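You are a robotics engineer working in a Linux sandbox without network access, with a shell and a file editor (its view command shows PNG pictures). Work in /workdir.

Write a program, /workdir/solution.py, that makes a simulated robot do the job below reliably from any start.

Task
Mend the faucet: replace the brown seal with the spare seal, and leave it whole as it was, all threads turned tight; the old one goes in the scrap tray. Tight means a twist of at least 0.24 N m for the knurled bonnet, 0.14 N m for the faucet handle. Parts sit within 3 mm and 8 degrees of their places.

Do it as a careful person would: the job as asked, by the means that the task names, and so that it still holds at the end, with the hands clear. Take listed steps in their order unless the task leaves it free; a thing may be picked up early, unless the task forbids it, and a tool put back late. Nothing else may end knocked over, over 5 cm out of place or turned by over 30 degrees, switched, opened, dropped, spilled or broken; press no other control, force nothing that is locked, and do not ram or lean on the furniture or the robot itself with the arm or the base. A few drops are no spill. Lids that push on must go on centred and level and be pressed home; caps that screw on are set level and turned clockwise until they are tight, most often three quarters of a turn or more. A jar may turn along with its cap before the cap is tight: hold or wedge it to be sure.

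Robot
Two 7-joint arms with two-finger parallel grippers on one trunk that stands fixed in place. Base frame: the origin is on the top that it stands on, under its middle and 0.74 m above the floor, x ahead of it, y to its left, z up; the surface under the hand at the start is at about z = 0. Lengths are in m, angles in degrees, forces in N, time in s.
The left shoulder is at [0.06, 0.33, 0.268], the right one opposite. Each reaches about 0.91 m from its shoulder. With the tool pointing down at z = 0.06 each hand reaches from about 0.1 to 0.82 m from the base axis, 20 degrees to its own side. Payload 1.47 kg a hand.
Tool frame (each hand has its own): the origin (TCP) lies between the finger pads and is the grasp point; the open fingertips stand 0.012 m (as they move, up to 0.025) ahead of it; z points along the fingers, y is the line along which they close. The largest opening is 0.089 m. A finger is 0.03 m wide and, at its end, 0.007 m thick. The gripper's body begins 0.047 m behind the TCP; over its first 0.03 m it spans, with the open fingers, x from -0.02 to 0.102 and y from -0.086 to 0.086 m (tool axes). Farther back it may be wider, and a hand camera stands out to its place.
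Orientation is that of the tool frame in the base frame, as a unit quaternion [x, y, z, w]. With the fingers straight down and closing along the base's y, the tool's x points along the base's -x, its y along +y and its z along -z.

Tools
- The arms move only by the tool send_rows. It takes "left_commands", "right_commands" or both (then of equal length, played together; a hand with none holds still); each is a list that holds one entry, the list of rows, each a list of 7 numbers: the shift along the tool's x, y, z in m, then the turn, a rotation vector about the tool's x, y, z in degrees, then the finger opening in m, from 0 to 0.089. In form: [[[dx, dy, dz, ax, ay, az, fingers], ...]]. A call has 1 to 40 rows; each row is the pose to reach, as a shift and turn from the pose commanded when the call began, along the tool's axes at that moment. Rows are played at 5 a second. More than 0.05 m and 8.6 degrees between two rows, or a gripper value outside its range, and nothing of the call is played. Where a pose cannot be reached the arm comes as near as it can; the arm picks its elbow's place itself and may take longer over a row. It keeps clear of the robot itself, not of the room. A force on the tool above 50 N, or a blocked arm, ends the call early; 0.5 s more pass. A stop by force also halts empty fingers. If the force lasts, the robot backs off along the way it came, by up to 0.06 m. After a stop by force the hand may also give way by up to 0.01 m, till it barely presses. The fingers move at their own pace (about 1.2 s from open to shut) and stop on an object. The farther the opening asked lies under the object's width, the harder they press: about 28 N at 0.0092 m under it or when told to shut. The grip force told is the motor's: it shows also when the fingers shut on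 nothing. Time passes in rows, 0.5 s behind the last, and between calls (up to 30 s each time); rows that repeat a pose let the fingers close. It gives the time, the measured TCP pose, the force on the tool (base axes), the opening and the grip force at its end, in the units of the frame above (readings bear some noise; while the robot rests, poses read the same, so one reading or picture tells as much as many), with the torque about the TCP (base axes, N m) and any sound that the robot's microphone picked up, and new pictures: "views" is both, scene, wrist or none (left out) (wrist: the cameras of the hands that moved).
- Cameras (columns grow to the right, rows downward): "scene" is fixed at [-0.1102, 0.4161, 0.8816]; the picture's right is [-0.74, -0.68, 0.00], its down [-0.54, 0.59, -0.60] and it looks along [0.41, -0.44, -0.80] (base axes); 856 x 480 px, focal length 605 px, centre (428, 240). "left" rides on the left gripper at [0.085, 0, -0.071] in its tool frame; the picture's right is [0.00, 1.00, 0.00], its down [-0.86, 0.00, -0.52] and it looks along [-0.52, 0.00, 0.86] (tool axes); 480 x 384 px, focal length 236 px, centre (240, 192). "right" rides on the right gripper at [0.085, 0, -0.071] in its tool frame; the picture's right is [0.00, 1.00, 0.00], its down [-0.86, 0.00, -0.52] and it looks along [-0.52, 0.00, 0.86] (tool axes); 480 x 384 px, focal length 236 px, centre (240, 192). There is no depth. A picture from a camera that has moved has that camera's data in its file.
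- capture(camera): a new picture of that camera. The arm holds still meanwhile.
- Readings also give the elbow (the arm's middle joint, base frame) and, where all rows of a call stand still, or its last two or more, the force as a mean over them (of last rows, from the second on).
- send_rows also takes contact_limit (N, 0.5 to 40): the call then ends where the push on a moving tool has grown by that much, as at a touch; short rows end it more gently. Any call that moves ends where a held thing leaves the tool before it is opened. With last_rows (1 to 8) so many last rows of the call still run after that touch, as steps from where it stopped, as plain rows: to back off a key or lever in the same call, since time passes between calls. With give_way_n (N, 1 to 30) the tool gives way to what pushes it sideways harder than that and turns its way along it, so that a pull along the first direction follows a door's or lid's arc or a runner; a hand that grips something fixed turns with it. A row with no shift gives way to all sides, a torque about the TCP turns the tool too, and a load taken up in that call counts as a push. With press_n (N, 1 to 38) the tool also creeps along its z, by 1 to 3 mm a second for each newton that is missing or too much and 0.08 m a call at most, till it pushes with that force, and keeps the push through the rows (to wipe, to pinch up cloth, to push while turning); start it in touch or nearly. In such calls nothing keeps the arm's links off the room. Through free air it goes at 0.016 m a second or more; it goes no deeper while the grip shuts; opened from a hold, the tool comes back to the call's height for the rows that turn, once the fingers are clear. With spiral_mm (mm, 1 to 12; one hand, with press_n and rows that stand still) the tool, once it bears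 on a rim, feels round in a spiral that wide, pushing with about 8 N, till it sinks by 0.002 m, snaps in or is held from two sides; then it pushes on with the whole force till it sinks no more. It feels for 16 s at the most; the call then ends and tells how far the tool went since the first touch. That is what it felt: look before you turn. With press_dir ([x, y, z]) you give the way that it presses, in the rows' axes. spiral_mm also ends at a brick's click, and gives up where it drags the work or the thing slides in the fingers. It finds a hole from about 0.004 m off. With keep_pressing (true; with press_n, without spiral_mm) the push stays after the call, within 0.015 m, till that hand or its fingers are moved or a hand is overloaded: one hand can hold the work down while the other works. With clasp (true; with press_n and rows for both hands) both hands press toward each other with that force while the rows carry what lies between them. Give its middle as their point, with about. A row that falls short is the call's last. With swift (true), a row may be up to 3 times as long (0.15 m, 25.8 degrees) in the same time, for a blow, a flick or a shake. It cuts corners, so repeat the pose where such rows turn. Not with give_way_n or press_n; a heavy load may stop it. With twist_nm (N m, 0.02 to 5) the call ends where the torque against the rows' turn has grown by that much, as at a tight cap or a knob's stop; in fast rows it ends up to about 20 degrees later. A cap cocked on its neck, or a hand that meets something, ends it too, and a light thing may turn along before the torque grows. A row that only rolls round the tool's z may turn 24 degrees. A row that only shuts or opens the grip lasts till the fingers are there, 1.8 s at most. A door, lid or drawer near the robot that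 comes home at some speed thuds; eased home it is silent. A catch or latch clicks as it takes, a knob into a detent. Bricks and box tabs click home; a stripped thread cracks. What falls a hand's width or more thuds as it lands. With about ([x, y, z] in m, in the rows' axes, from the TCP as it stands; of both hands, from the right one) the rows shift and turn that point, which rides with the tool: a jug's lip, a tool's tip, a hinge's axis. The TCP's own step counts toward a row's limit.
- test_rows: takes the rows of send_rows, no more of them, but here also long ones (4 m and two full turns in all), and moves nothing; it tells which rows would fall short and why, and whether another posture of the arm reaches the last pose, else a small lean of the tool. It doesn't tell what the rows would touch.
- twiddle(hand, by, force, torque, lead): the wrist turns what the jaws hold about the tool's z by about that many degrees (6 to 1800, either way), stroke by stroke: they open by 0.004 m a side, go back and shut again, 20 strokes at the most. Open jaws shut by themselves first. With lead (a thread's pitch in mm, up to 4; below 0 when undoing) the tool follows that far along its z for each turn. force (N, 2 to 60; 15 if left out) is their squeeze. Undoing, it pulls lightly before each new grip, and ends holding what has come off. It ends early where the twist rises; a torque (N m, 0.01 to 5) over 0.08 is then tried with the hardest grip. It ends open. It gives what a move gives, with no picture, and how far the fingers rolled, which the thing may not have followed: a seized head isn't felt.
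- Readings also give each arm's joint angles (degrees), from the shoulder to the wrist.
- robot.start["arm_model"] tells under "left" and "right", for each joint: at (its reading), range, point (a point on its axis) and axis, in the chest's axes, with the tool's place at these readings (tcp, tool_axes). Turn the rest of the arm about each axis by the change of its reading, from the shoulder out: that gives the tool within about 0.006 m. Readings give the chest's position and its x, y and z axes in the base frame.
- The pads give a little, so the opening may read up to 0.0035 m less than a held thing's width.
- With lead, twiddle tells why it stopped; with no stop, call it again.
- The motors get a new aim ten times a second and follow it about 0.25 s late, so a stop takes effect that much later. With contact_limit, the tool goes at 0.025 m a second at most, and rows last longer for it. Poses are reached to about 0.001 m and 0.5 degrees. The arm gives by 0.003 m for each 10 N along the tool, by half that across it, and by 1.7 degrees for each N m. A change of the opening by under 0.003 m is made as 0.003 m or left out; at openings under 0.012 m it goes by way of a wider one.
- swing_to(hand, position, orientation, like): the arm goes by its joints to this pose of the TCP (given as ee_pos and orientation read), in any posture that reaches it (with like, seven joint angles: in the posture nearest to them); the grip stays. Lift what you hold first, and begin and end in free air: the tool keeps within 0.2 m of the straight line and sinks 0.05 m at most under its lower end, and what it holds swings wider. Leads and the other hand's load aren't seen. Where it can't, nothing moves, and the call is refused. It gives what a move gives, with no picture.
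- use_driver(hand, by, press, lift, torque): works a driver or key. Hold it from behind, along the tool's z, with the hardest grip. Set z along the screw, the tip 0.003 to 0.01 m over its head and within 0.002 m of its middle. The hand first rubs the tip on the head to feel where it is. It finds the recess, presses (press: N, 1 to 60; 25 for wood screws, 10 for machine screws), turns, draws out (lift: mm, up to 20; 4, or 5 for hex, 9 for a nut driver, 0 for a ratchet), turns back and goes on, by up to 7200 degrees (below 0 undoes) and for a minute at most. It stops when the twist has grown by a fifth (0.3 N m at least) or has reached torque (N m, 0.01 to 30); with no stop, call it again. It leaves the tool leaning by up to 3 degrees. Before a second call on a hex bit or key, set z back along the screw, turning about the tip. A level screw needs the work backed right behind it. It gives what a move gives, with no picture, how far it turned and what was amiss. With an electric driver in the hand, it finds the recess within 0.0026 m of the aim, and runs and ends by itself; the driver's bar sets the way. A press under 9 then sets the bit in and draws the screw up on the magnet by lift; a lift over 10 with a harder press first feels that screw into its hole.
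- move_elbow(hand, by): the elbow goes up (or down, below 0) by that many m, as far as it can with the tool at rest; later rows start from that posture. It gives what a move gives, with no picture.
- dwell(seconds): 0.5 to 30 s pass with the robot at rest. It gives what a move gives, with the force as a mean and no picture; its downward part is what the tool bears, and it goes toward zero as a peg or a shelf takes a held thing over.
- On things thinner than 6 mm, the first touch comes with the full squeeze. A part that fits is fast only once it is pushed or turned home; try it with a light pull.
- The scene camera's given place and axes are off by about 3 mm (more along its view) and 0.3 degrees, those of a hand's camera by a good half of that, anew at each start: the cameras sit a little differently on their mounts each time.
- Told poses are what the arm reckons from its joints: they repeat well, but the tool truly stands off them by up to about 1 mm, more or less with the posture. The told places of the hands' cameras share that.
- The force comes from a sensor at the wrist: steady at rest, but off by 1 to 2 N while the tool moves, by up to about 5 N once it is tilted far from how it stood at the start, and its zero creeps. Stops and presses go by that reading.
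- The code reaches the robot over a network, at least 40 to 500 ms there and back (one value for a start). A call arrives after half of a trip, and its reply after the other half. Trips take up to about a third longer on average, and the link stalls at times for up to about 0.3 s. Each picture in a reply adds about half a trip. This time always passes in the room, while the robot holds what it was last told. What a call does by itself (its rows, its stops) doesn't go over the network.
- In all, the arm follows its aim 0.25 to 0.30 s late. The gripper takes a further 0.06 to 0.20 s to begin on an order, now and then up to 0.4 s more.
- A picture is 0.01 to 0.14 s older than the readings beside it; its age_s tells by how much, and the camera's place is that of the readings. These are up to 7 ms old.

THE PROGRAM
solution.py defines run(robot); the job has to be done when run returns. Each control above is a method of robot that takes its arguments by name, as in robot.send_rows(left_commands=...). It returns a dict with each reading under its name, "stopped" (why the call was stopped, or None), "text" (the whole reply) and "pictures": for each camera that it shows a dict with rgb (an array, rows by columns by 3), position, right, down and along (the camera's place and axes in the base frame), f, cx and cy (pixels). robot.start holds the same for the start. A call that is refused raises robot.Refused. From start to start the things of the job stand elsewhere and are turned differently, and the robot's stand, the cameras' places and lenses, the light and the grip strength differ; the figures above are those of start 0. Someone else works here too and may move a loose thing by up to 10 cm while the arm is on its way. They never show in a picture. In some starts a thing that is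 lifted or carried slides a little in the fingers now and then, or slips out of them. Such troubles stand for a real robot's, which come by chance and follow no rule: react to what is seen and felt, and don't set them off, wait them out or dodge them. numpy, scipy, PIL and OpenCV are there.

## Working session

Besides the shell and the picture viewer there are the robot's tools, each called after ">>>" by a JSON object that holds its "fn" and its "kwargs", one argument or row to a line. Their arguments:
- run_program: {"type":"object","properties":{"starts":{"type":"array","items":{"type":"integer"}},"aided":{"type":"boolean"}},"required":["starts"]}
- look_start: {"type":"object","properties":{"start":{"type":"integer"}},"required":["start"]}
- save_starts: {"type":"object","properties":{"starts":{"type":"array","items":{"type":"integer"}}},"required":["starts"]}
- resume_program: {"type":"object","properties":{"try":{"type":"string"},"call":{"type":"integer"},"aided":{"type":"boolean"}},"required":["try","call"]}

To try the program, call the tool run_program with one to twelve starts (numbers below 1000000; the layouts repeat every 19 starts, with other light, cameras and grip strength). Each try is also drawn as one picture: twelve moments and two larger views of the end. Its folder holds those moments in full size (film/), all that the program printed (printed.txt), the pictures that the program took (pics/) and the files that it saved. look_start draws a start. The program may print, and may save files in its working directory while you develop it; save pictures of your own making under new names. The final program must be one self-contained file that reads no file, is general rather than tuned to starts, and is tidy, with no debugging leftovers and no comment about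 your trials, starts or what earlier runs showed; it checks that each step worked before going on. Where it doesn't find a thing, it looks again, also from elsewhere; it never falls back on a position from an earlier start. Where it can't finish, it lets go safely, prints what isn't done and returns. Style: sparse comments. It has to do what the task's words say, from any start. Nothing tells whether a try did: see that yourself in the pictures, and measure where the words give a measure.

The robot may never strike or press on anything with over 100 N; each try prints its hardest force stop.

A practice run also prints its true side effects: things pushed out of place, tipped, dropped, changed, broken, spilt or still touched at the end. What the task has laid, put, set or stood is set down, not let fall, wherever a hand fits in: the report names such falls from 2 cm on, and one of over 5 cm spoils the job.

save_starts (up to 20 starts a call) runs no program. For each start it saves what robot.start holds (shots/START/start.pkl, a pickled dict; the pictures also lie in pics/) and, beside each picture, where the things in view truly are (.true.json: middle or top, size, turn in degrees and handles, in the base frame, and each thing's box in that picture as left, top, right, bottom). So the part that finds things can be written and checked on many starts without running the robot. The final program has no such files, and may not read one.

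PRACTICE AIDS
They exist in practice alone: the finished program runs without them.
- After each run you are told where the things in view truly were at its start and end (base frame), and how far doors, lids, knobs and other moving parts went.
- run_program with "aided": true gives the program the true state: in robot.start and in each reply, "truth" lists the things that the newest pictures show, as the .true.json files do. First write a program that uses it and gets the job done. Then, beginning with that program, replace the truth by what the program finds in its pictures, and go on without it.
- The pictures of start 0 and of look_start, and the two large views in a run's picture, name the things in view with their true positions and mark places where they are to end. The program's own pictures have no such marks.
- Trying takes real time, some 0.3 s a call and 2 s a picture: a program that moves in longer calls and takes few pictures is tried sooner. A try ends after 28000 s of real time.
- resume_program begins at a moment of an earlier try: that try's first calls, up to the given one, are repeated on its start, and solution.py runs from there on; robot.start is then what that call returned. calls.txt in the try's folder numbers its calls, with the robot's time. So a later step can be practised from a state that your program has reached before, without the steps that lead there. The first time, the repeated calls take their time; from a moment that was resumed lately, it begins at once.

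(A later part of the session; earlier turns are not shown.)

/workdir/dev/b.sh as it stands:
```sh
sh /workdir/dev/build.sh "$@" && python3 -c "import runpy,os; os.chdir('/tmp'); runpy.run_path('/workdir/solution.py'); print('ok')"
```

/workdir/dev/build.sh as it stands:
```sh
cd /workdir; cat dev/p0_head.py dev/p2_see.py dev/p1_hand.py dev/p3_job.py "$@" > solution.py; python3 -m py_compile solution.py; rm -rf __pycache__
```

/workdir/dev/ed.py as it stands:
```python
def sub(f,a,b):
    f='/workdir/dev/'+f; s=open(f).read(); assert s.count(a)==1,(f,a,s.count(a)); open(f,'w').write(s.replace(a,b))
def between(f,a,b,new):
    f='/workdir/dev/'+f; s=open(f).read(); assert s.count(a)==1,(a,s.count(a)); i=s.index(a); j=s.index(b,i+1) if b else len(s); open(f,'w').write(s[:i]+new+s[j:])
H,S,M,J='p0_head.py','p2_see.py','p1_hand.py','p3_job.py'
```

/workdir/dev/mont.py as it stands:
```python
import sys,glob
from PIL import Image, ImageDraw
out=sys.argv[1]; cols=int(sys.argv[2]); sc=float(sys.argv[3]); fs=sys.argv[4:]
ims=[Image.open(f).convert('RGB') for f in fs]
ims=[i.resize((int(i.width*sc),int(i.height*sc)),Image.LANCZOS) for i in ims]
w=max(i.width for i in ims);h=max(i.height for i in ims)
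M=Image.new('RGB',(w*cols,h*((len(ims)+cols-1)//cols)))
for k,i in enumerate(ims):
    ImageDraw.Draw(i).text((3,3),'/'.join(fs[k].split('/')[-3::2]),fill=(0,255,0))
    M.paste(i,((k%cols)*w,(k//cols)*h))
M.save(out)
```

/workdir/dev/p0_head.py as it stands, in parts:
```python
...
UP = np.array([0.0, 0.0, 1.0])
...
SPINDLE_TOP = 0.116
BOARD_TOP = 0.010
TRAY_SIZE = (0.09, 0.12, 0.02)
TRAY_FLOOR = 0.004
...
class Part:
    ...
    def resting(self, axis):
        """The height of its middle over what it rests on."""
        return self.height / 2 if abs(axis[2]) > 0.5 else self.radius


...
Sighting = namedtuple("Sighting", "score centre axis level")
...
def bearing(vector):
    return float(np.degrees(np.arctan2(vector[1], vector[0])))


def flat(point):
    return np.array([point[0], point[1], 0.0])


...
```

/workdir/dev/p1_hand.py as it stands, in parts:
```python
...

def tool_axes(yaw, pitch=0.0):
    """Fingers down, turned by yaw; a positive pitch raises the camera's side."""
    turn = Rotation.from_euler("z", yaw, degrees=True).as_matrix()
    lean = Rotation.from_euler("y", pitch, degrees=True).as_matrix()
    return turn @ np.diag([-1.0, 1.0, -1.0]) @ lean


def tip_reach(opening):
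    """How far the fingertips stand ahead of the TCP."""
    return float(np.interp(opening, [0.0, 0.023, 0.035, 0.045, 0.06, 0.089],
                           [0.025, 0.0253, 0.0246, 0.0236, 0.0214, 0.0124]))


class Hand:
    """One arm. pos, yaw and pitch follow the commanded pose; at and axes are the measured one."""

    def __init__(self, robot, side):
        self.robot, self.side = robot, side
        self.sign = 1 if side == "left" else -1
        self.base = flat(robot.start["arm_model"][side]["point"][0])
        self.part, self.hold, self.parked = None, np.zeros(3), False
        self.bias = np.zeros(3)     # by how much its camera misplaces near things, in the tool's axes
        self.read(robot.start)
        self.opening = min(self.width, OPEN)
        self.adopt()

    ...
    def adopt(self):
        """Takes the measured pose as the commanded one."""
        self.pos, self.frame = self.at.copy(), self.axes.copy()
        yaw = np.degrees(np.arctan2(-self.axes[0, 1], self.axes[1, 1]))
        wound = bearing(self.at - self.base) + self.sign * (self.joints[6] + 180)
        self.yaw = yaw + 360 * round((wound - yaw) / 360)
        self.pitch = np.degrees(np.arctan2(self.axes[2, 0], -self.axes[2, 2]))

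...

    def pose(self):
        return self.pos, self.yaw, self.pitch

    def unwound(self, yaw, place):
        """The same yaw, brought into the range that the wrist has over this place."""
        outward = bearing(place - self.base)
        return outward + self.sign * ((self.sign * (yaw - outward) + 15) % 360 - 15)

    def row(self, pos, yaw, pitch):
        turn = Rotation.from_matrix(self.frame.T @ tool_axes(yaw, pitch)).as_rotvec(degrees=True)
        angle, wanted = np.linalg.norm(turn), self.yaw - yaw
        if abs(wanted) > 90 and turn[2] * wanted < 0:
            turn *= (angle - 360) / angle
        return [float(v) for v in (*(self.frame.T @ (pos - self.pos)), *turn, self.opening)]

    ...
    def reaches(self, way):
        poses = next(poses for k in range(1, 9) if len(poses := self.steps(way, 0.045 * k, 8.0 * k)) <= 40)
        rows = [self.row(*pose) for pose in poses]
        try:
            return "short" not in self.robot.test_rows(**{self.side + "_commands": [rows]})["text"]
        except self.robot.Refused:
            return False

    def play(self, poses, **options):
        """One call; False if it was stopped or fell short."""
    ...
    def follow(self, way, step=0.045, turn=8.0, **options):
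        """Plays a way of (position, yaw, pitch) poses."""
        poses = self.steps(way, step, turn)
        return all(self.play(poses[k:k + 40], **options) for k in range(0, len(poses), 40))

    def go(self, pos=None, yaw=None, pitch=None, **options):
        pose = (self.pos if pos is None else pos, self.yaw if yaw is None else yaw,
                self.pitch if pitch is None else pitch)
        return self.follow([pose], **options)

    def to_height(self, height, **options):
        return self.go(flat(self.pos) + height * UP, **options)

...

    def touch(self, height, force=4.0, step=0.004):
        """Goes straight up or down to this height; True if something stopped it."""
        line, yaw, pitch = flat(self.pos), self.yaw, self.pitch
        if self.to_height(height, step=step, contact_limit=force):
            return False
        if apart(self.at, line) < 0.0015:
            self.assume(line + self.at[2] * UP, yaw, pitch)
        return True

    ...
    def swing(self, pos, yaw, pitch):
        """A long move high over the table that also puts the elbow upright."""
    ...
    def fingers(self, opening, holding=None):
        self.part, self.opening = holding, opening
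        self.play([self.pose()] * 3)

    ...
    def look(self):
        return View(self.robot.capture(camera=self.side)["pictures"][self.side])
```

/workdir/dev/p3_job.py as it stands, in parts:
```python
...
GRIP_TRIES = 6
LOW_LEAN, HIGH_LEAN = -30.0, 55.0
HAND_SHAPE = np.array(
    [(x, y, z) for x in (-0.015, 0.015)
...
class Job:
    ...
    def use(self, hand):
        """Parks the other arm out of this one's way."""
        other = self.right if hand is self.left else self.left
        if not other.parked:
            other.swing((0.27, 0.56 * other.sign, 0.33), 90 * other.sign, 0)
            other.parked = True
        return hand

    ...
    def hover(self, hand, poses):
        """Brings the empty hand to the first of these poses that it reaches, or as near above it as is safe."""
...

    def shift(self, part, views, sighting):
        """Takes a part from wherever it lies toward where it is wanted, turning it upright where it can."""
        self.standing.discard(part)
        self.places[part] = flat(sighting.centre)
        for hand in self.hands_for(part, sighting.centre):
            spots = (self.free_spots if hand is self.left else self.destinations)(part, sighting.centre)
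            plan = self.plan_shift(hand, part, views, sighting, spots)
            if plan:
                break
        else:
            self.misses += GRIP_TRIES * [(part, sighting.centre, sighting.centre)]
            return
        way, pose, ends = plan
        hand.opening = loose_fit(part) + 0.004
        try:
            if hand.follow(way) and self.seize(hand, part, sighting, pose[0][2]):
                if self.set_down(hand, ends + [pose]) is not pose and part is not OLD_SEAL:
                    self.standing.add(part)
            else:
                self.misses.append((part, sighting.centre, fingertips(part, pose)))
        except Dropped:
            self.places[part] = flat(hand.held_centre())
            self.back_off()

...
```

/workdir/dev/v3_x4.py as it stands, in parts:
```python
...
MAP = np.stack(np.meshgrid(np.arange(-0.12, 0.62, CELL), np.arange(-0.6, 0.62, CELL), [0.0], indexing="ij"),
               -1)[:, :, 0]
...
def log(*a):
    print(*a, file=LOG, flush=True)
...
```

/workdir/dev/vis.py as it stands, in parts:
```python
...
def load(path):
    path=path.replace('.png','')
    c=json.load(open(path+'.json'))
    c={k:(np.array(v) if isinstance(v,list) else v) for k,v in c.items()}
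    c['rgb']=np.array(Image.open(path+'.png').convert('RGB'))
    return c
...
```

View /workdir/pics/a.png

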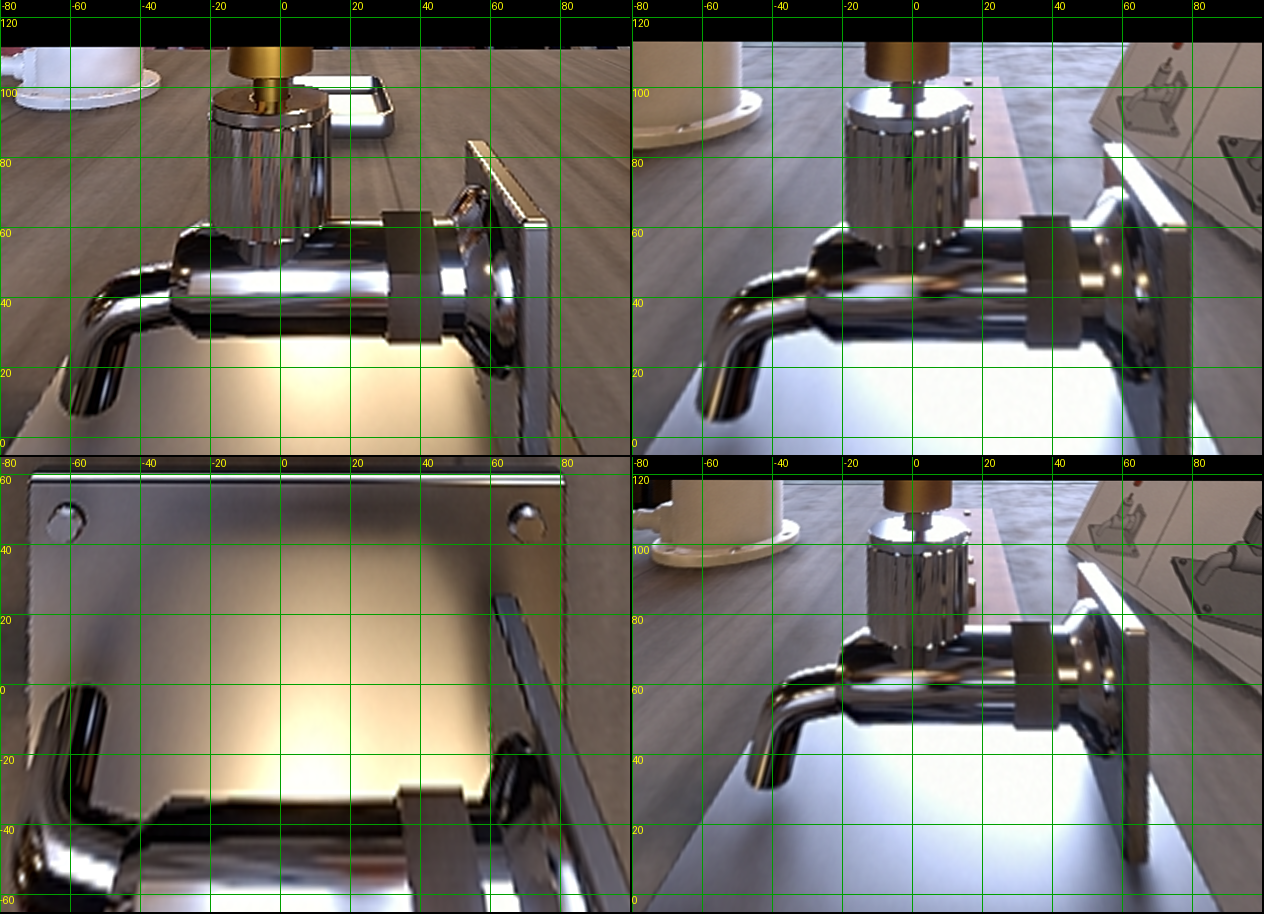

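```bash
cd /workdir && awk '$2>970 && $2<984' runs/038_start309/calls.txt | cut -c1-100; head -3 runs/038_start309/calls.txt | cut -c1-200; for r in runs/037_start24*; do echo $r $(grep -h "Stopped\|Not done\|mended" $r/printed.txt | cut -c1-70); done; python3 - <<'EOF'
import re,glob
# last true place of each part in the sabotage runs
for r in sorted(glob.glob('/workdir/runs/037*')):
    L={}
    for l in open(r+'/log.txt'):
        for m in re.finditer(r'\| (\w+) \[(.*?)\] y\S+ t(\d+)',l): L[m[1]]=(m[2],m[3],l.split()[0])
    print(r[-3:],L)
EOF
```

```text
487 970.6 s send_rows
488 970.9 s capture
489 972.4 s test_rows
490 975.9 s send_rows
491 976.2 s capture
492 978.5 s test_rows
493 978.7 s test_rows
494 979.0 s test_rows
495 982.6 s send_rows
1 3.1 s swing_to
2 4.5 s send_rows
3 6.9 s swing_to
runs/037_start240 The faucet is mended.
runs/037_start241 The faucet is mended.
runs/037_start242 The faucet is mended.
runs/037_start243 Not done: put the brown seal in the scrap tray.
runs/037_start244 Stopped: the white pressure ring was not found. Not done: put the white pressure ring on, put the knurled bonnet on, p
runs/037_start245 The faucet is mended.
runs/037_start246 The faucet is mended.
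runs/037_start247 Not done: put the brown seal in the scrap tray.
240 {'spare': ('270, 45, 81', '180', '899.9'), 'knurl': ('270, 45, 80', '0', '1114.8'), 'fauce': ('270, 45, 140', '0', '1760.2'), 'brown': ('300, -261, 9', '0', '1597.8'), 'white': ('270, 45, 89', '0', '928.7')}
241 {'spare': ('270, -56, 81', '180', '868.9'), 'knurl': ('270, -55, 81', '0', '1190.3'), 'fauce': ('270, -55, 140', '0', '1322.3'), 'white': ('270, -55, 89', '180', '883.0'), 'brown': ('290, -360, 9', '0', '868.9')}
242 {'spare': ('220, -56, 81', '0', '866.8'), 'knurl': ('220, -55, 81', '0', '1058.9'), 'fauce': ('220, -55, 140', '0', '1215.1'), 'white': ('220, -55, 89', '180', '899.3'), 'brown': ('244, -355, 9', '0', '791.5')}
243 {'spare': ('220, -6, 81', '0', '1330.2'), 'knurl': ('220, -5, 81', '0', '1739.9'), 'fauce': ('220, -5, 140', '0', '1917.4'), 'brown': ('354, -127, 5', '180', '1423.3'), 'white': ('220, -5, 89', '0', '1372.7')}
244 {'spare': ('270, 44, 81', '0', '1020.5'), 'knurl': ('330, -96, 17', '0', '363.6'), 'fauce': ('198, -83, 35', '0', '258.5'), 'brown': ('284, 40, 11', '180', '552.0'), 'white': ('340, 192, 4', '180', '1043.4')}
245 {'spare': ('270, 95, 81', '0', '513.2'), 'knurl': ('270, 95, 81', '0', '881.6'), 'fauce': ('270, 95, 140', '0', '1328.9'), 'white': ('270, 95, 89', '0', '540.9'), 'brown': ('290, -205, 9', '0', '436.7')}
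246 {'spare': ('270, -106, 81', '0', '581.6'), 'knurl': ('270, -105, 81', '0', '768.0'), 'fauce': ('270, -105, 140', '0', '927.3'), 'white': ('270, -105, 89', '0', '609.2'), 'brown': ('290, -405, 9', '0', '490.6')}
247 {'spare': ('270, 44, 81', '0', '1681.4'), 'knurl': ('270, 45, 81', '0', '1681.4'), 'fauce': ('270, 45, 140', '0', '1935.9'), 'white': ('270, 45, 89', '0', '1532.6'), 'brown': ('289, 50, 11', '0', '620.9')}
```

```bash
cd /workdir && cat > /tmp/e2.py <<'EOF'
import sys; sys.path.insert(0,'/workdir/dev')
from ed import *
between(M,"def tool_axes(","def tip_reach(",'''def tool_axes(yaw, pitch=0.0, spin=0.0):
    """Fingers down, turned by yaw; a positive pitch raises the camera's side; spin is about the fingers' line."""
    turn = Rotation.from_euler("z", yaw, degrees=True).as_matrix()
    lean = Rotation.from_euler("YZ", [pitch, spin], degrees=True).as_matrix()
    return turn @ np.diag([-1.0, 1.0, -1.0]) @ lean


''')
sub(M,"pos, yaw and pitch follow the commanded pose","pos, yaw, pitch and spin follow the commanded pose")
sub(M,"self.part, self.hold, self.parked = None, np.zeros(3), False","self.part, self.hold, self.parked, self.spin = None, np.zeros(3), False, 0.0")
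between(M,"        yaw = np.degrees(np.arctan2(-self.axes[0, 1]","    def pose(self)",'''        axes = self.axes @ Rotation.from_euler("z", -self.spin, degrees=True).as_matrix()
        yaw = np.degrees(np.arctan2(-axes[0, 1], axes[1, 1]))
        wound = bearing(self.at - self.base) + self.sign * (self.joints[6] + 180) + self.spin
        self.yaw = yaw + 360 * round((wound - yaw) / 360)
        self.pitch = np.degrees(np.arctan2(axes[2, 0], -axes[2, 2]))

    def assume(self, pos, yaw, pitch):
        self.pos, self.yaw, self.pitch = np.array(pos, float), yaw, pitch
        self.frame = tool_axes(yaw, pitch, self.spin)

''')
sub(M,"self.frame.T @ tool_axes(yaw, pitch)).as_rotvec","self.frame.T @ tool_axes(yaw, pitch, self.spin)).as_rotvec")
sub(M,"    def touch(self,",'''    def spin_to(self, spin):
        for self.spin in np.linspace(self.spin, spin, 7)[1:]:
            self.play([self.pose()])

    def touch(self,''')
EOF
python3 /tmp/e2.py; cat > dev/x6.py <<'EOF'

def run(robot):
    if "arm_model" not in robot.start: robot.start["arm_model"]={"left":{"point":[[.06,.33,0]]},"right":{"point":[[.06,-.33,0]]}}
    job=Job(robot)
    T={t["name"]:t for t in robot.start["truth"]}
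    job.faucet=flat(T["faucet handle"]["centre"]); job.relief=np.zeros(MAP.shape[:2])
    for hand in (job.left,job.right):
        job.use(hand); hand.fingers(0.0)
        for pitch in (35,45,55):
            yaw=90*hand.sign; out=np.array([0,hand.sign,0.])
            start=job.faucet+[.015,0,.12]+.09*out
            if not job.hover(hand,[(start,yaw,pitch)]): log("== nohover"); continue
            hand.spin_to(90*hand.sign)
            log("== x axis",np.round(hand.axes[:,0],2),hand.joints)
            hand.go(job.faucet+[.015,0,.1]+.06*out)
            hand.touch(0.0); z=hand.at[2]; log("== floor",pitch,round(z*1000,1))
            for h in (.0015,.011):
                hand.to_height(z+h); hand.go(job.faucet+[.015,0,z+h],contact_limit=3.0,step=.004)
                log("== reach",pitch,h,np.round((hand.at-job.faucet)*1000,1))
                if h<.002: hand.look()
                hand.go(job.faucet+[.015,0,z+h]+.06*out,yaw,pitch)
            hand.to_height(.12); hand.spin_to(0)
EOF
sh dev/b.sh dev/dbg.py dev/x6.py
```

```text
ok
```

>>> {"fn": "run_program", "kwargs": {
  "starts": [0,306],
  "aided": true
}}

```text
start 0: the program ran to its end; ended at 205 s after 157 calls; force stops 0; side effects: none; picture: runs/040_start0/film.png
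truly, at the start (base frame, m): spare seal middle [0.264, 0.3, 0.015], turned -166.0 degrees; knurled bonnet middle [0.27, 0.045, 0.08], turned -90.0 degrees; faucet handle middle [0.27, 0.045, 0.14], turned -90.0 degrees; scrap top [0.29, -0.255, 0.004], turned -90.0 degrees; faucet leaflet middle [0.512, 0.123, 0.133], turned -77.0 degrees; scrap tray middle [0.29, -0.255, 0.01], turned -90.0 degrees
truly, at the end (base frame, m): spare seal middle [0.264, 0.3, 0.015], turned -166.0 degrees; knurled bonnet middle [0.27, 0.045, 0.08], turned -90.0 degrees; faucet handle middle [0.27, 0.045, 0.14], turned -90.0 degrees; scrap top [0.29, -0.255, 0.004], turned -90.0 degrees; faucet leaflet middle [0.512, 0.123, 0.133], turned -77.0 degrees; scrap tray middle [0.29, -0.255, 0.01], turned -90.0 degrees

start 306: the program ran to its end; ended at 147 s after 90 calls; force stops 0; side effects: none; picture: runs/040_start306/film.png
truly, at the start (base frame, m): spare seal middle [0.401, 0.34, 0.005], turned -166.0 degrees; knurled bonnet middle [0.17, 0.045, 0.08], turned -90.0 degrees; faucet handle middle [0.17, 0.045, 0.14], turned -90.0 degrees; scrap top [0.19, -0.255, 0.004], turned -90.0 degrees; faucet leaflet middle [0.501, 0.091, 0.133], turned -96.0 degrees; silver coin middle [0.78, 0.315, 0.191], turned 32.0 degrees; silver coin middle [0.78, 0.35, 0.191], turned 109.0 degrees
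truly, at the end (base frame, m): spare seal middle [0.401, 0.34, 0.005], turned -166.0 degrees; knurled bonnet middle [0.17, 0.045, 0.08], turned -90.0 degrees; faucet handle middle [0.17, 0.045, 0.14], turned -90.0 degrees; scrap tray middle [0.19, -0.255, 0.01], turned -90.0 degrees; faucet leaflet middle [0.501, 0.091, 0.133], turned -96.0 degrees
```

```bash
cd /workdir && for r in 0 306; do echo $r; grep "^== \|SHORT" runs/040_start$r/log.txt | cut -c1-200; done;  python3 dev/mont.py pics/a.png 3 0.8 $(ls runs/040_start0/pics/*.png | grep -v /000_)
```

```text
0
== x axis [-1. -0. -0.] [63.9, -46.6, -53.9, 175.9, -6.6, 24.3, -157.5]
== floor 35 28.6
== reach 35 0.0015 [15.6 33.5 30. ]
== reach 35 0.011 [14.7 33.1 39.3]
== x axis [-1. -0.  0.] [63.8, -49.0, -60.8, 177.7, 7.9, 21.7, -176.5]
== floor 45 26.9
== reach 45 0.0015 [15.5 22.8 28.2]
== reach 45 0.011 [14.4 31.1 37.7]
== x axis [-1.  0.  0.] [67.6, -58.7, -83.8, 177.8, -9.6, 21.4, -176.5]
== floor 55 37.4
== reach 55 0.0015 [15.6 34.5 39. ]
== reach 55 0.011 [14.8 35.8 48.4]
== x axis [-1.   -0.01  0.  ] [84.5, -26.3, -40.4, 166.3, 40.5, 12.6, -174.8]
== floor 35 28.5
== reach 35 0.0015 [ 13.6 -35.3  30.1]
== reach 35 0.011 [ 16.1 -32.2  39. ]
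== x axis [-1. -0. -0.] [100.3, -40.8, -65.6, 171.2, 28.4, 0.7, -176.4]
== floor 45 27.0
== reach 45 0.0015 [ 15.2 -23.7  27.6]
== reach 45 0.011 [ 14.9 -31.7  37.9]
== x axis [-1. -0. -0.] [104.0, -54.1, -84.5, 174.1, 9.8, -5.5, -176.4]
== floor 55 26.2
== reach 55 0.0015 [ 15.3 -21.   26.5]
== reach 55 0.011 [ 15.2 -34.1  37.9]
306
== nohover
== nohover
== nohover
== x axis [-1.    0.   -0.01] [103.0, -70.1, -80.2, 175.2, -86.8, 36.5, -76.9]
== floor 35 28.6
== reach 35 0.0015 [ 15.8 -34.1  29.8]
== reach 35 0.011 [ 14.6 -33.7  40.1]
== x axis [-1. -0.  0.] [102.2, -41.8, -85.5, 170.3, -118.2, -2.1, -48.2]
== floor 45 26.8
== reach 45 0.0015 [ 15.1 -23.7  28.2]
== reach 45 0.011 [ 15.1 -30.8  37.1]
== x axis [-1. -0. -0.] [106.2, -56.8, -98.9, 167.9, -146.9, 1.6, -33.1]
== floor 55 26.0
== reach 55 0.0015 [ 15.4 -20.8  26.4]
== reach 55 0.011 [ 14.4 -34.2  37.5]
```

View /workdir/pics/a.png

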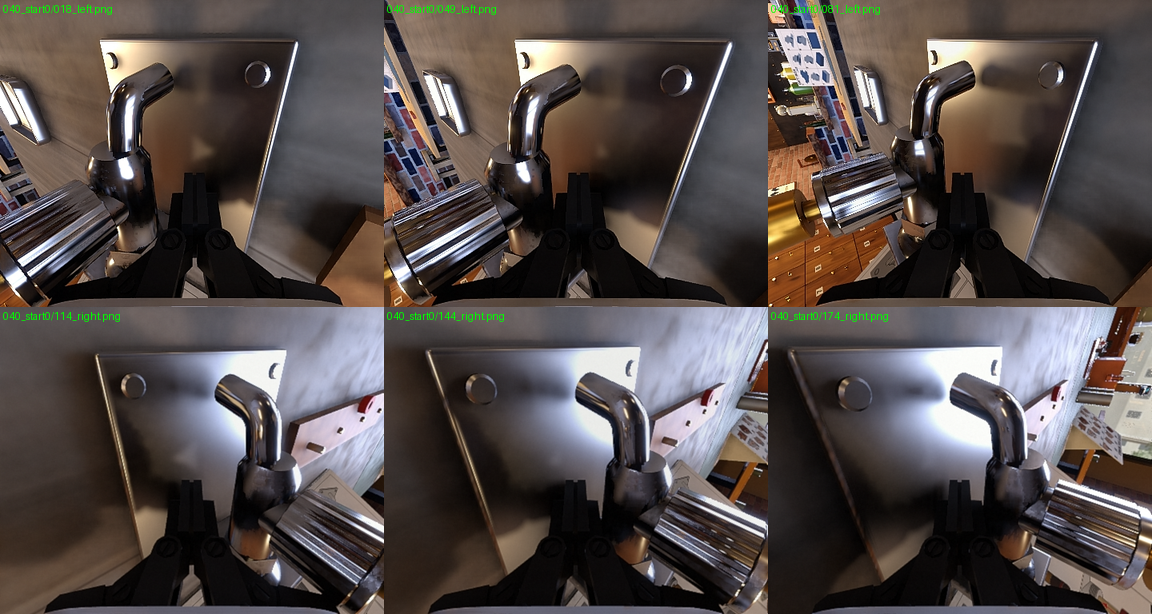

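```bash
cd /workdir && cat > dev/x7.py <<'EOF'

def run(robot):
    job=Job(robot)
    for hand in (job.left,job.right):
        job.use(hand); hand.fingers(0.0); hand.swing((0.28,0.1*hand.sign,0.3),0,0)
        for side in (hand.sign,-hand.sign):
          for dy,pitch,sp in ((0,45,1),(0,45,-1),(-20,45,1),(0,37,1)):
            res=[]
            for fx in (.17,.22,.27):
              s=""
              for fy in (-.105,-.055,-.005,.045,.095):
                F=np.array([fx+.015,fy,0]); yaw=hand.unwound(side*(90+dy),F); out=np.array([0,side,0.])
                way=[(F+.08*out+.13*UP,yaw,pitch,0),(F+.08*out+.13*UP,yaw,pitch,sp*side*(90+dy*sp)),(F+.07*out+.04*UP,yaw,pitch,sp*side*(90+dy*sp)),(F+.023*out+.028*UP,yaw,pitch,sp*side*(90+dy*sp))]
                P=[np.r_[hand.pos,hand.yaw,hand.pitch,0]]
                for w,n in zip(way,(14,5,4,3)):
                    l=P[-1]; P+=[l+(np.r_[w[0],w[1:]]-l)*k/n for k in range(1,n+1)]
                rows=[]; prev=np.zeros(3)
                for p in P[1:]:
                    t=Rotation.from_matrix(hand.frame.T@tool_axes(*p[3:])).as_rotvec(degrees=True); a=np.linalg.norm(t)+1e-9; alt=t*(a-360)/a
                    if np.linalg.norm(alt-prev)<np.linalg.norm(t-prev): t=alt
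                    prev=t; rows.append([float(v) for v in (*(hand.frame.T@(p[:3]-hand.pos)),*t,0.0)])
                try: txt=robot.test_rows(**{hand.side+"_commands":[rows]})["text"]
                except robot.Refused as e: txt="short refused"
                s+="." if "short" not in txt else "x"
              res.append(s)
            log("==",hand.side,side,dy,pitch,sp,res)
EOF
sh dev/b.sh dev/dbg.py dev/x7.py; python3 - <<'EOF'
import json,glob,collections
S=collections.Counter()
for k in range(19):
    for f in glob.glob(f'/workdir/shots/{k}/pics/*.true.json'):
        d=json.load(open(f)); d=d if isinstance(d,list) else d.get('things')
        h=[t for t in d if t['name']=='faucet handle']
        if h: S[tuple(h[0]['centre'][:2])]+=1; break
print(sorted(S.items()))
EOF
```

```text
ok
[((0.17, 0.045), 1), ((0.22, -0.055), 2), ((0.22, -0.005), 2), ((0.22, 0.045), 3), ((0.27, -0.105), 3), ((0.27, -0.055), 1), ((0.27, -0.005), 3), ((0.27, 0.045), 3), ((0.27, 0.095), 1)]
```

>>> {"fn": "run_program", "kwargs": {
  "starts": [0]
}}

```text
start 0: the program ran to its end; ended at 29 s after 246 calls; force stops 0; side effects: none; picture: runs/041_start0/film.png
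truly, at the start (base frame, m): spare seal middle [0.264, 0.3, 0.015], turned -166.0 degrees; knurled bonnet middle [0.27, 0.045, 0.08], turned -90.0 degrees; faucet handle middle [0.27, 0.045, 0.14], turned -90.0 degrees; scrap top [0.29, -0.255, 0.004], turned -90.0 degrees; faucet leaflet middle [0.512, 0.123, 0.133], turned -77.0 degrees; scrap tray middle [0.29, -0.255, 0.01], turned -90.0 degrees
truly, at the end (base frame, m): spare seal middle [0.264, 0.3, 0.015], turned -166.0 degrees; knurled bonnet middle [0.27, 0.045, 0.08], turned -90.0 degrees; faucet handle middle [0.27, 0.045, 0.14], turned -90.0 degrees; scrap top [0.29, -0.255, 0.004], turned -90.0 degrees; scrap tray middle [0.29, -0.255, 0.01], turned -90.0 degrees; faucet leaflet middle [0.512, 0.123, 0.133], turned -77.0 degrees
```

```bash
cd /workdir && grep "^== " runs/041_start0/log.txt
```

```text
== left 1 0 45 1 ['..xxx', '....x', '.....']
== left 1 0 45 -1 ['..xxx', '....x', '.....']
== left 1 -20 45 1 ['.....', '.....', '.....']
== left 1 0 37 1 ['..xxx', '....x', '.....']
== left -1 0 45 1 ['xxxxx', 'xxxxx', 'xxxxx']
== left -1 0 45 -1 ['xxxx.', 'xxx..', 'x....']
== left -1 -20 45 1 ['x....', 'x...x', 'x..xx']
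== left -1 0 37 1 ['xxxxx', 'xxxxx', 'xxxxx']
== right -1 0 45 1 ['xxx..', 'xx...', '.....']
== right -1 0 45 -1 ['xxx..', 'xx...', '.....']
== right -1 -20 45 1 ['.....', '.....', '.....']
== right -1 0 37 1 ['xxx..', 'x....', '.....']
== right 1 0 45 1 ['xxxxx', 'xxxxx', 'xxxxx']
== right 1 0 45 -1 ['.xxxx', '..xxx', '....x']
== right 1 -20 45 1 ['....x', 'x...x', 'xx..x']
== right 1 0 37 1 ['xxxxx', 'xxxxx', 'xxxxx']
```

```bash
cd /workdir && cat > /tmp/e3.py <<'EOF'
import sys; sys.path.insert(0,'/workdir/dev')
from ed import *
sub(H,"BOARD_TOP = 0.010\n","PLATE_TOP = 0.006\nBOARD_TOP = 0.010\n")
sub(J,"LOW_LEAN, HIGH_LEAN = -30.0, 55.0\n","LOW_LEAN, HIGH_LEAN, RAKE_LEAN = -30.0, 55.0, 45.0\nRAKE_AHEAD, RAKE_BELOW = 0.0145, 0.021     # the lower edge of the shut fingertips at that lean, from the TCP\n")
sub(J,"    def shift(self,",'''    def rake(self, part, sighting):
        """Draws a part out from beside the faucet's body with the shut fingertips, or pushes it through underneath."""
        ahead, aside = (sighting.centre - self.faucet)[:2]
        hand = self.use(self.left if aside > 0 else self.right)
        hand.fingers(0.0)
        for yaw in hand.sign * np.array([90.0, 80.0, 70.0]):
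            inward = tool_axes(yaw)[:, 0]
            over = self.faucet + [min(ahead, 0.032), aside, 0.0] - RAKE_AHEAD * inward + RAKE_BELOW * UP
            outside = over - inward * (0.048 - abs(aside))
            if (self.hover(hand, [(outside - 0.03 * inward, yaw, RAKE_LEAN)])
                    and hand.reaches([(point + PLATE_TOP * UP, yaw, RAKE_LEAN) for point in (outside, over)])):
                break
        else:
            return
        high, top = hand.pose(), PLATE_TOP + 2 * part.resting(sighting.axis)
        hand.spin_to(90 * hand.sign)
        if hand.go(outside + UP * (top + 0.004), step=0.005, contact_limit=5.0):
            if abs(aside) < 0.007:
                hand.touch(RAKE_BELOW, 3.0)
                hand.go(hand.at + 0.0015 * UP)
                hand.go(flat(over) + hand.pos[2] * UP + 0.01 * inward, step=0.004, contact_limit=8.0)
            else:
                if not hand.go(over + UP * (top + 0.003) - 0.004 * inward, step=0.004, contact_limit=3.0):
                    hand.go(hand.at - 0.001 * inward)
                hand.touch(RAKE_BELOW + PLATE_TOP, 4.0, 0.002)
                hand.go(hand.at - 0.001 * UP)
            hand.go(flat(outside) + hand.pos[2] * UP, step=0.004, contact_limit=20.0)
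        hand.follow([high], step=0.02)
        hand.spin_to(0)

    def shift(self,''')
EOF
python3 /tmp/e3.py; cat > dev/x6.py <<'EOF'

def run(robot):
    if "arm_model" not in robot.start: robot.start["arm_model"]={"left":{"point":[[.06,.33,0]]},"right":{"point":[[.06,-.33,0]]}}
    job=Job(robot); job.mounted=[]
    def truth():
        T={}
        for c in ("left","right"): T.update({t["name"]:t for t in robot.capture(camera=c)["truth"]})
        return T
    job.faucet=np.array(_F); job.relief=np.zeros(MAP.shape[:2]); p=np.array(_P)
    for k in range(3):
        log("== at",np.round((p-job.faucet)*1000))
        if abs(p[1]-job.faucet[1])>.036: break
        job.rake(_PART,Sighting(1,p,UP,.006))
        T={}
        for hand in (job.left,job.right):
            if not hand.parked:
                hand.fingers(.06); job.hover(hand,[(job.faucet+[.015,.07*hand.sign,.12],70*hand.sign,30)])
                T.update({t["name"]:t for t in robot.capture(camera=hand.side)["truth"]})
        if _PART.name not in T:
            hand=job.left if job.left.parked else job.right
            hand.fingers(.06); job.hover(hand,[(job.faucet+[.015,.07*hand.sign,.12],70*hand.sign,30)])
            T.update({t["name"]:t for t in robot.capture(camera=hand.side)["truth"]})
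        p=np.array(T[_PART.name]["centre"])
EOF
(cat dev/x6.py; echo '_F=[.22,-.055,0];_P=[.259,-.085,.01];_PART=RING') > /tmp/x.py; sh dev/b.sh dev/dbg.py /tmp/x.py; awk '$2>570 && $2<590' runs/037_start244/calls.txt | tr '\n' ';'; echo; awk '$2>640 && $2<660' runs/037_start247/calls.txt | tr '\n' ';'
```

```text
ok
324 570.4 s swing_to;325 572.3 s send_rows;326 575.2 s swing_to;327 575.4 s capture;328 577.7 s swing_to;329 577.8 s capture;330 579.5 s swing_to;331 579.6 s capture;332 581.9 s swing_to;333 582.1 s capture;334 584.4 s swing_to;335 584.6 s capture;336 587.0 s swing_to;337 587.1 s capture;
367 640.4 s send_rows;368 642.5 s swing_to;369 642.6 s capture;370 644.8 s swing_to;371 644.9 s capture;372 646.4 s swing_to;373 646.5 s capture;374 648.0 s swing_to;375 648.1 s capture;376 650.4 s swing_to;377 650.5 s capture;378 652.9 s swing_to;379 653.0 s capture;380 656.0 s swing_to;381 657.8 s send_rows;
```

>>> {"fn": "resume_program", "kwargs": {
  "try": "038_start309",
  "call": 490,
  "aided": true
}}

```text
start 309: the program ran to its end; ended at 1023 s after 30 calls; force stops 0; side effects: none; picture: runs/042_start309/film.png
truly, at the start (base frame, m): spare seal middle [0.337, 0.159, 0.005], turned 84.0 degrees; knurled bonnet middle [0.22, -0.055, 0.08], turned -90.0 degrees; faucet handle middle [0.22, -0.055, 0.14], turned -90.0 degrees; scrap top [0.24, -0.355, 0.004], turned -90.0 degrees; faucet leaflet middle [0.556, -0.017, 0.133], turned -90.0 degrees
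truly, at the end (base frame, m): spare seal middle [0.22, -0.056, 0.081], turned 21.0 degrees; white pressure ring middle [0.259, -0.099, 0.01], turned 41.0 degrees; knurled bonnet middle [0.353, 0.078, 0.017], turned 134.0 degrees; faucet handle middle [0.366, -0.099, 0.035], turned -41.0 degrees; brown seal middle [0.235, -0.354, 0.009], turned -127.0 degrees; scrap top [0.24, -0.355, 0.004], turned -90.0 degrees; scrap tray middle [0.24, -0.355, 0.01], turned -90.0 degrees; faucet leaflet middle [0.556, -0.017, 0.133], turned -90.0 degrees; tin beaker middle [0.33, 0.8, 0.058], turned -90.0 degrees; bath cover middle [0.195, 0.84, 0.017], turned -90.0 degrees
```

```bash
cd /workdir && cut -c1-170 runs/042_start309/log.txt | grep -v spin_to; (cat dev/x6.py; echo '_F=[.27,.045,0];_P=[.284,.040,.011];_PART=OLD_SEAL') > /tmp/x.py; sh dev/b.sh dev/dbg.py /tmp/x.py
```

```text
975.9 l __init__<__init__ [257.9, -93.0, 154.9] y45 w60.0 F[-0.1, 0.2, -0.1] t0.0  | spare [220, -56, 81] y21 t0 | knurl [353, 78, 17] y134 t0 | fauce [366, -99, 35] y-41
975.9 r __init__<__init__ [271.2, -559.3, 330.3] y-90 w88.5 F[0.5, -2.2, -0.8] t0.02 
== at [ 39. -30.  10.]
977.3 l to_height<swing<use [257.4, -92.8, 279.3] y45 w60.0 F[0.0, 0.2, -0.5] t0.0 
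980.4 l swing<use<rake [269.7, 560.4, 329.7] y90 w60.0 F[0.0, 0.2, -0.1] t0.01 
982.6 r fingers<rake [269.4, -559.8, 329.9] y-90 w0.0 F[0.5, -1.9, -0.6] t0.01 
987.9 r hover<rake [250.2, -147.6, 109.0] y-90 w0.0 F[0.0, -1.1, -1.0] t0.04 
998.3 r rake [250.7, -118.4, 38.0] y0 w0.0 F[-0.3, -1.5, -0.4] t-0.02 
999.9 r rake [251.1, -104.5, 37.0] y0 w0.0 F[-0.4, -1.0, -0.7] t-0.02 
1001.6 r to_height<touch<rake [250.9, -104.3, 34.8] y0 w0.0 F[0.1, -1.3, -0.1] t0.0 the force on the tool changed by a
1002.6 r rake [250.4, -104.9, 34.9] y0 w0.0 F[0.6, -0.7, 1.6] t0.01 
1004.2 r rake [250.7, -118.1, 34.9] y0 w0.0 F[-0.7, -0.2, 1.8] t-0.06 
1006.1 r rake [250.3, -149.0, 110.5] y0 w0.0 F[-0.2, -1.2, -0.6] t-0.02 
1014.5 r fingers [251.4, -148.8, 110.0] y-90 w60.0 F[-0.5, -1.7, -0.8] t-0.04 
1016.1 r to_height<swing<hover [250.0, -148.5, 279.6] y-90 w60.0 F[-0.4, -1.2, -0.8] t-0.03 
1019.1 r swing<hover [280.1, -99.7, 300.1] y-0 w60.0 F[0.5, -1.6, -0.4] t0.03 
1022.5 r hover [234.9, -125.6, 120.2] y-70 w60.0 F[0.2, -1.7, -1.2] t-0.01 
== at [ 39. -44.  10.]
ok
```

>>> {"fn": "resume_program", "kwargs": {
  "try": "037_start244",
  "call": 326,
  "aided": true
}}

```text
start 244: the program crashed; ended at 630 s after 35 calls; force stops 0; side effects: bt worn was dropped, not set down; picture: runs/043_start244/film.png
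truly, at the start (base frame, m): spare seal middle [0.3, 0.315, 0.015], turned -34.0 degrees; knurled bonnet middle [0.27, 0.045, 0.08], turned -90.0 degrees; faucet handle middle [0.27, 0.045, 0.14], turned -90.0 degrees; scrap top [0.29, -0.255, 0.004], turned -90.0 degrees; faucet leaflet middle [0.542, -0.022, 0.133], turned -99.0 degrees; scrap tray middle [0.29, -0.255, 0.01], turned -90.0 degrees
truly, at the end (base frame, m): 
Traceback (most recent call last):
  File "solution.py", line 1292, in run
    p=np.array(T[_PART.name]["centre"])
               ~^^^^^^^^^^^^
KeyError: 'brown seal'
```

```bash
cd /workdir; cut -c1-190 runs/043_start244/log.txt | grep -v spin_to; python3 dev/mont.py pics/a.png 2 1.2 $(ls runs/043_start244/pics/*.png | grep -v /000_ | tail -2)
```

```text
575.2 l __init__<__init__ [419.4, 350.3, 380.7] y0 w88.8 F[0.1, 0.0, -0.2] t0.0  | spare [137, 120, 5] y-23 t0 | knurl [330, -96, 17] y91 t0 | fauce [198, -83, 35] y-89 t0
575.2 r __init__<__init__ [270.0, -560.3, 329.9] y-90 w60.5 F[0.1, 0.3, -0.4] t0.01 
== at [14. -5. 11.]
578.2 l swing<use<rake [270.6, 559.6, 329.8] y90 w88.8 F[0.0, 0.0, -0.2] t-0.01 
580.3 r fingers<rake [270.0, -560.3, 329.8] y-90 w0.0 F[0.3, 0.3, -0.4] t0.02 
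584.1 r hover<rake [283.6, -47.9, 108.4] y-90 w0.0 F[0.2, -0.2, -0.5] t0.03 
595.5 r rake [283.6, -18.0, 38.3] y0 w0.0 F[0.3, 0.1, -0.4] t0.05 
597.1 r to_height<touch<rake [284.1, -17.9, 28.3] y-0 w0.0 F[0.4, 0.3, 0.1] t0.05 the force on the tool changed by a
598.0 r rake [283.9, -18.1, 29.5] y-0 w0.0 F[0.1, -0.1, -0.1] t0.03 
601.1 r rake [284.0, 20.9, 29.2] y0 w0.0 F[0.4, -0.3, -0.5] t0.03 the force on the tool changed by a
603.8 r rake [283.9, -17.7, 29.8] y-0 w0.0 F[0.5, 0.1, -0.1] t0.08 
605.5 r rake [284.6, -47.4, 110.9] y-0 w0.0 F[0.4, -0.1, -0.2] t0.05 
613.2 r fingers [284.1, -47.2, 110.5] y-90 w59.7 F[0.5, 0.4, 0.2] t0.07 
614.7 r to_height<swing<hover [285.1, -47.8, 280.2] y-90 w59.7 F[0.6, -0.4, -0.4] t0.08 
617.1 r swing<hover [280.3, -100.3, 300.2] y0 w59.7 F[0.4, 0.4, -0.3] t0.01 
620.3 r hover [285.7, -25.1, 119.9] y-70 w59.7 F[0.7, 0.3, -0.1] t0.07 
622.5 l fingers [270.5, 559.6, 329.8] y90 w59.9 F[0.0, 0.1, -0.1] t0.0  | white [378, 209, 4] y-74 t0
624.2 r to_height<swing<use [285.6, -25.7, 280.4] y-70 w59.7 F[0.6, -0.1, 0.1] t0.05 
626.7 r swing<use<hover [269.1, -560.3, 330.1] y-90 w59.7 F[0.3, 0.2, -0.5] t0.01 
630.1 l hover [283.8, 114.5, 119.2] y70 w59.9 F[0.0, 0.2, -0.2] t-0.02 
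```

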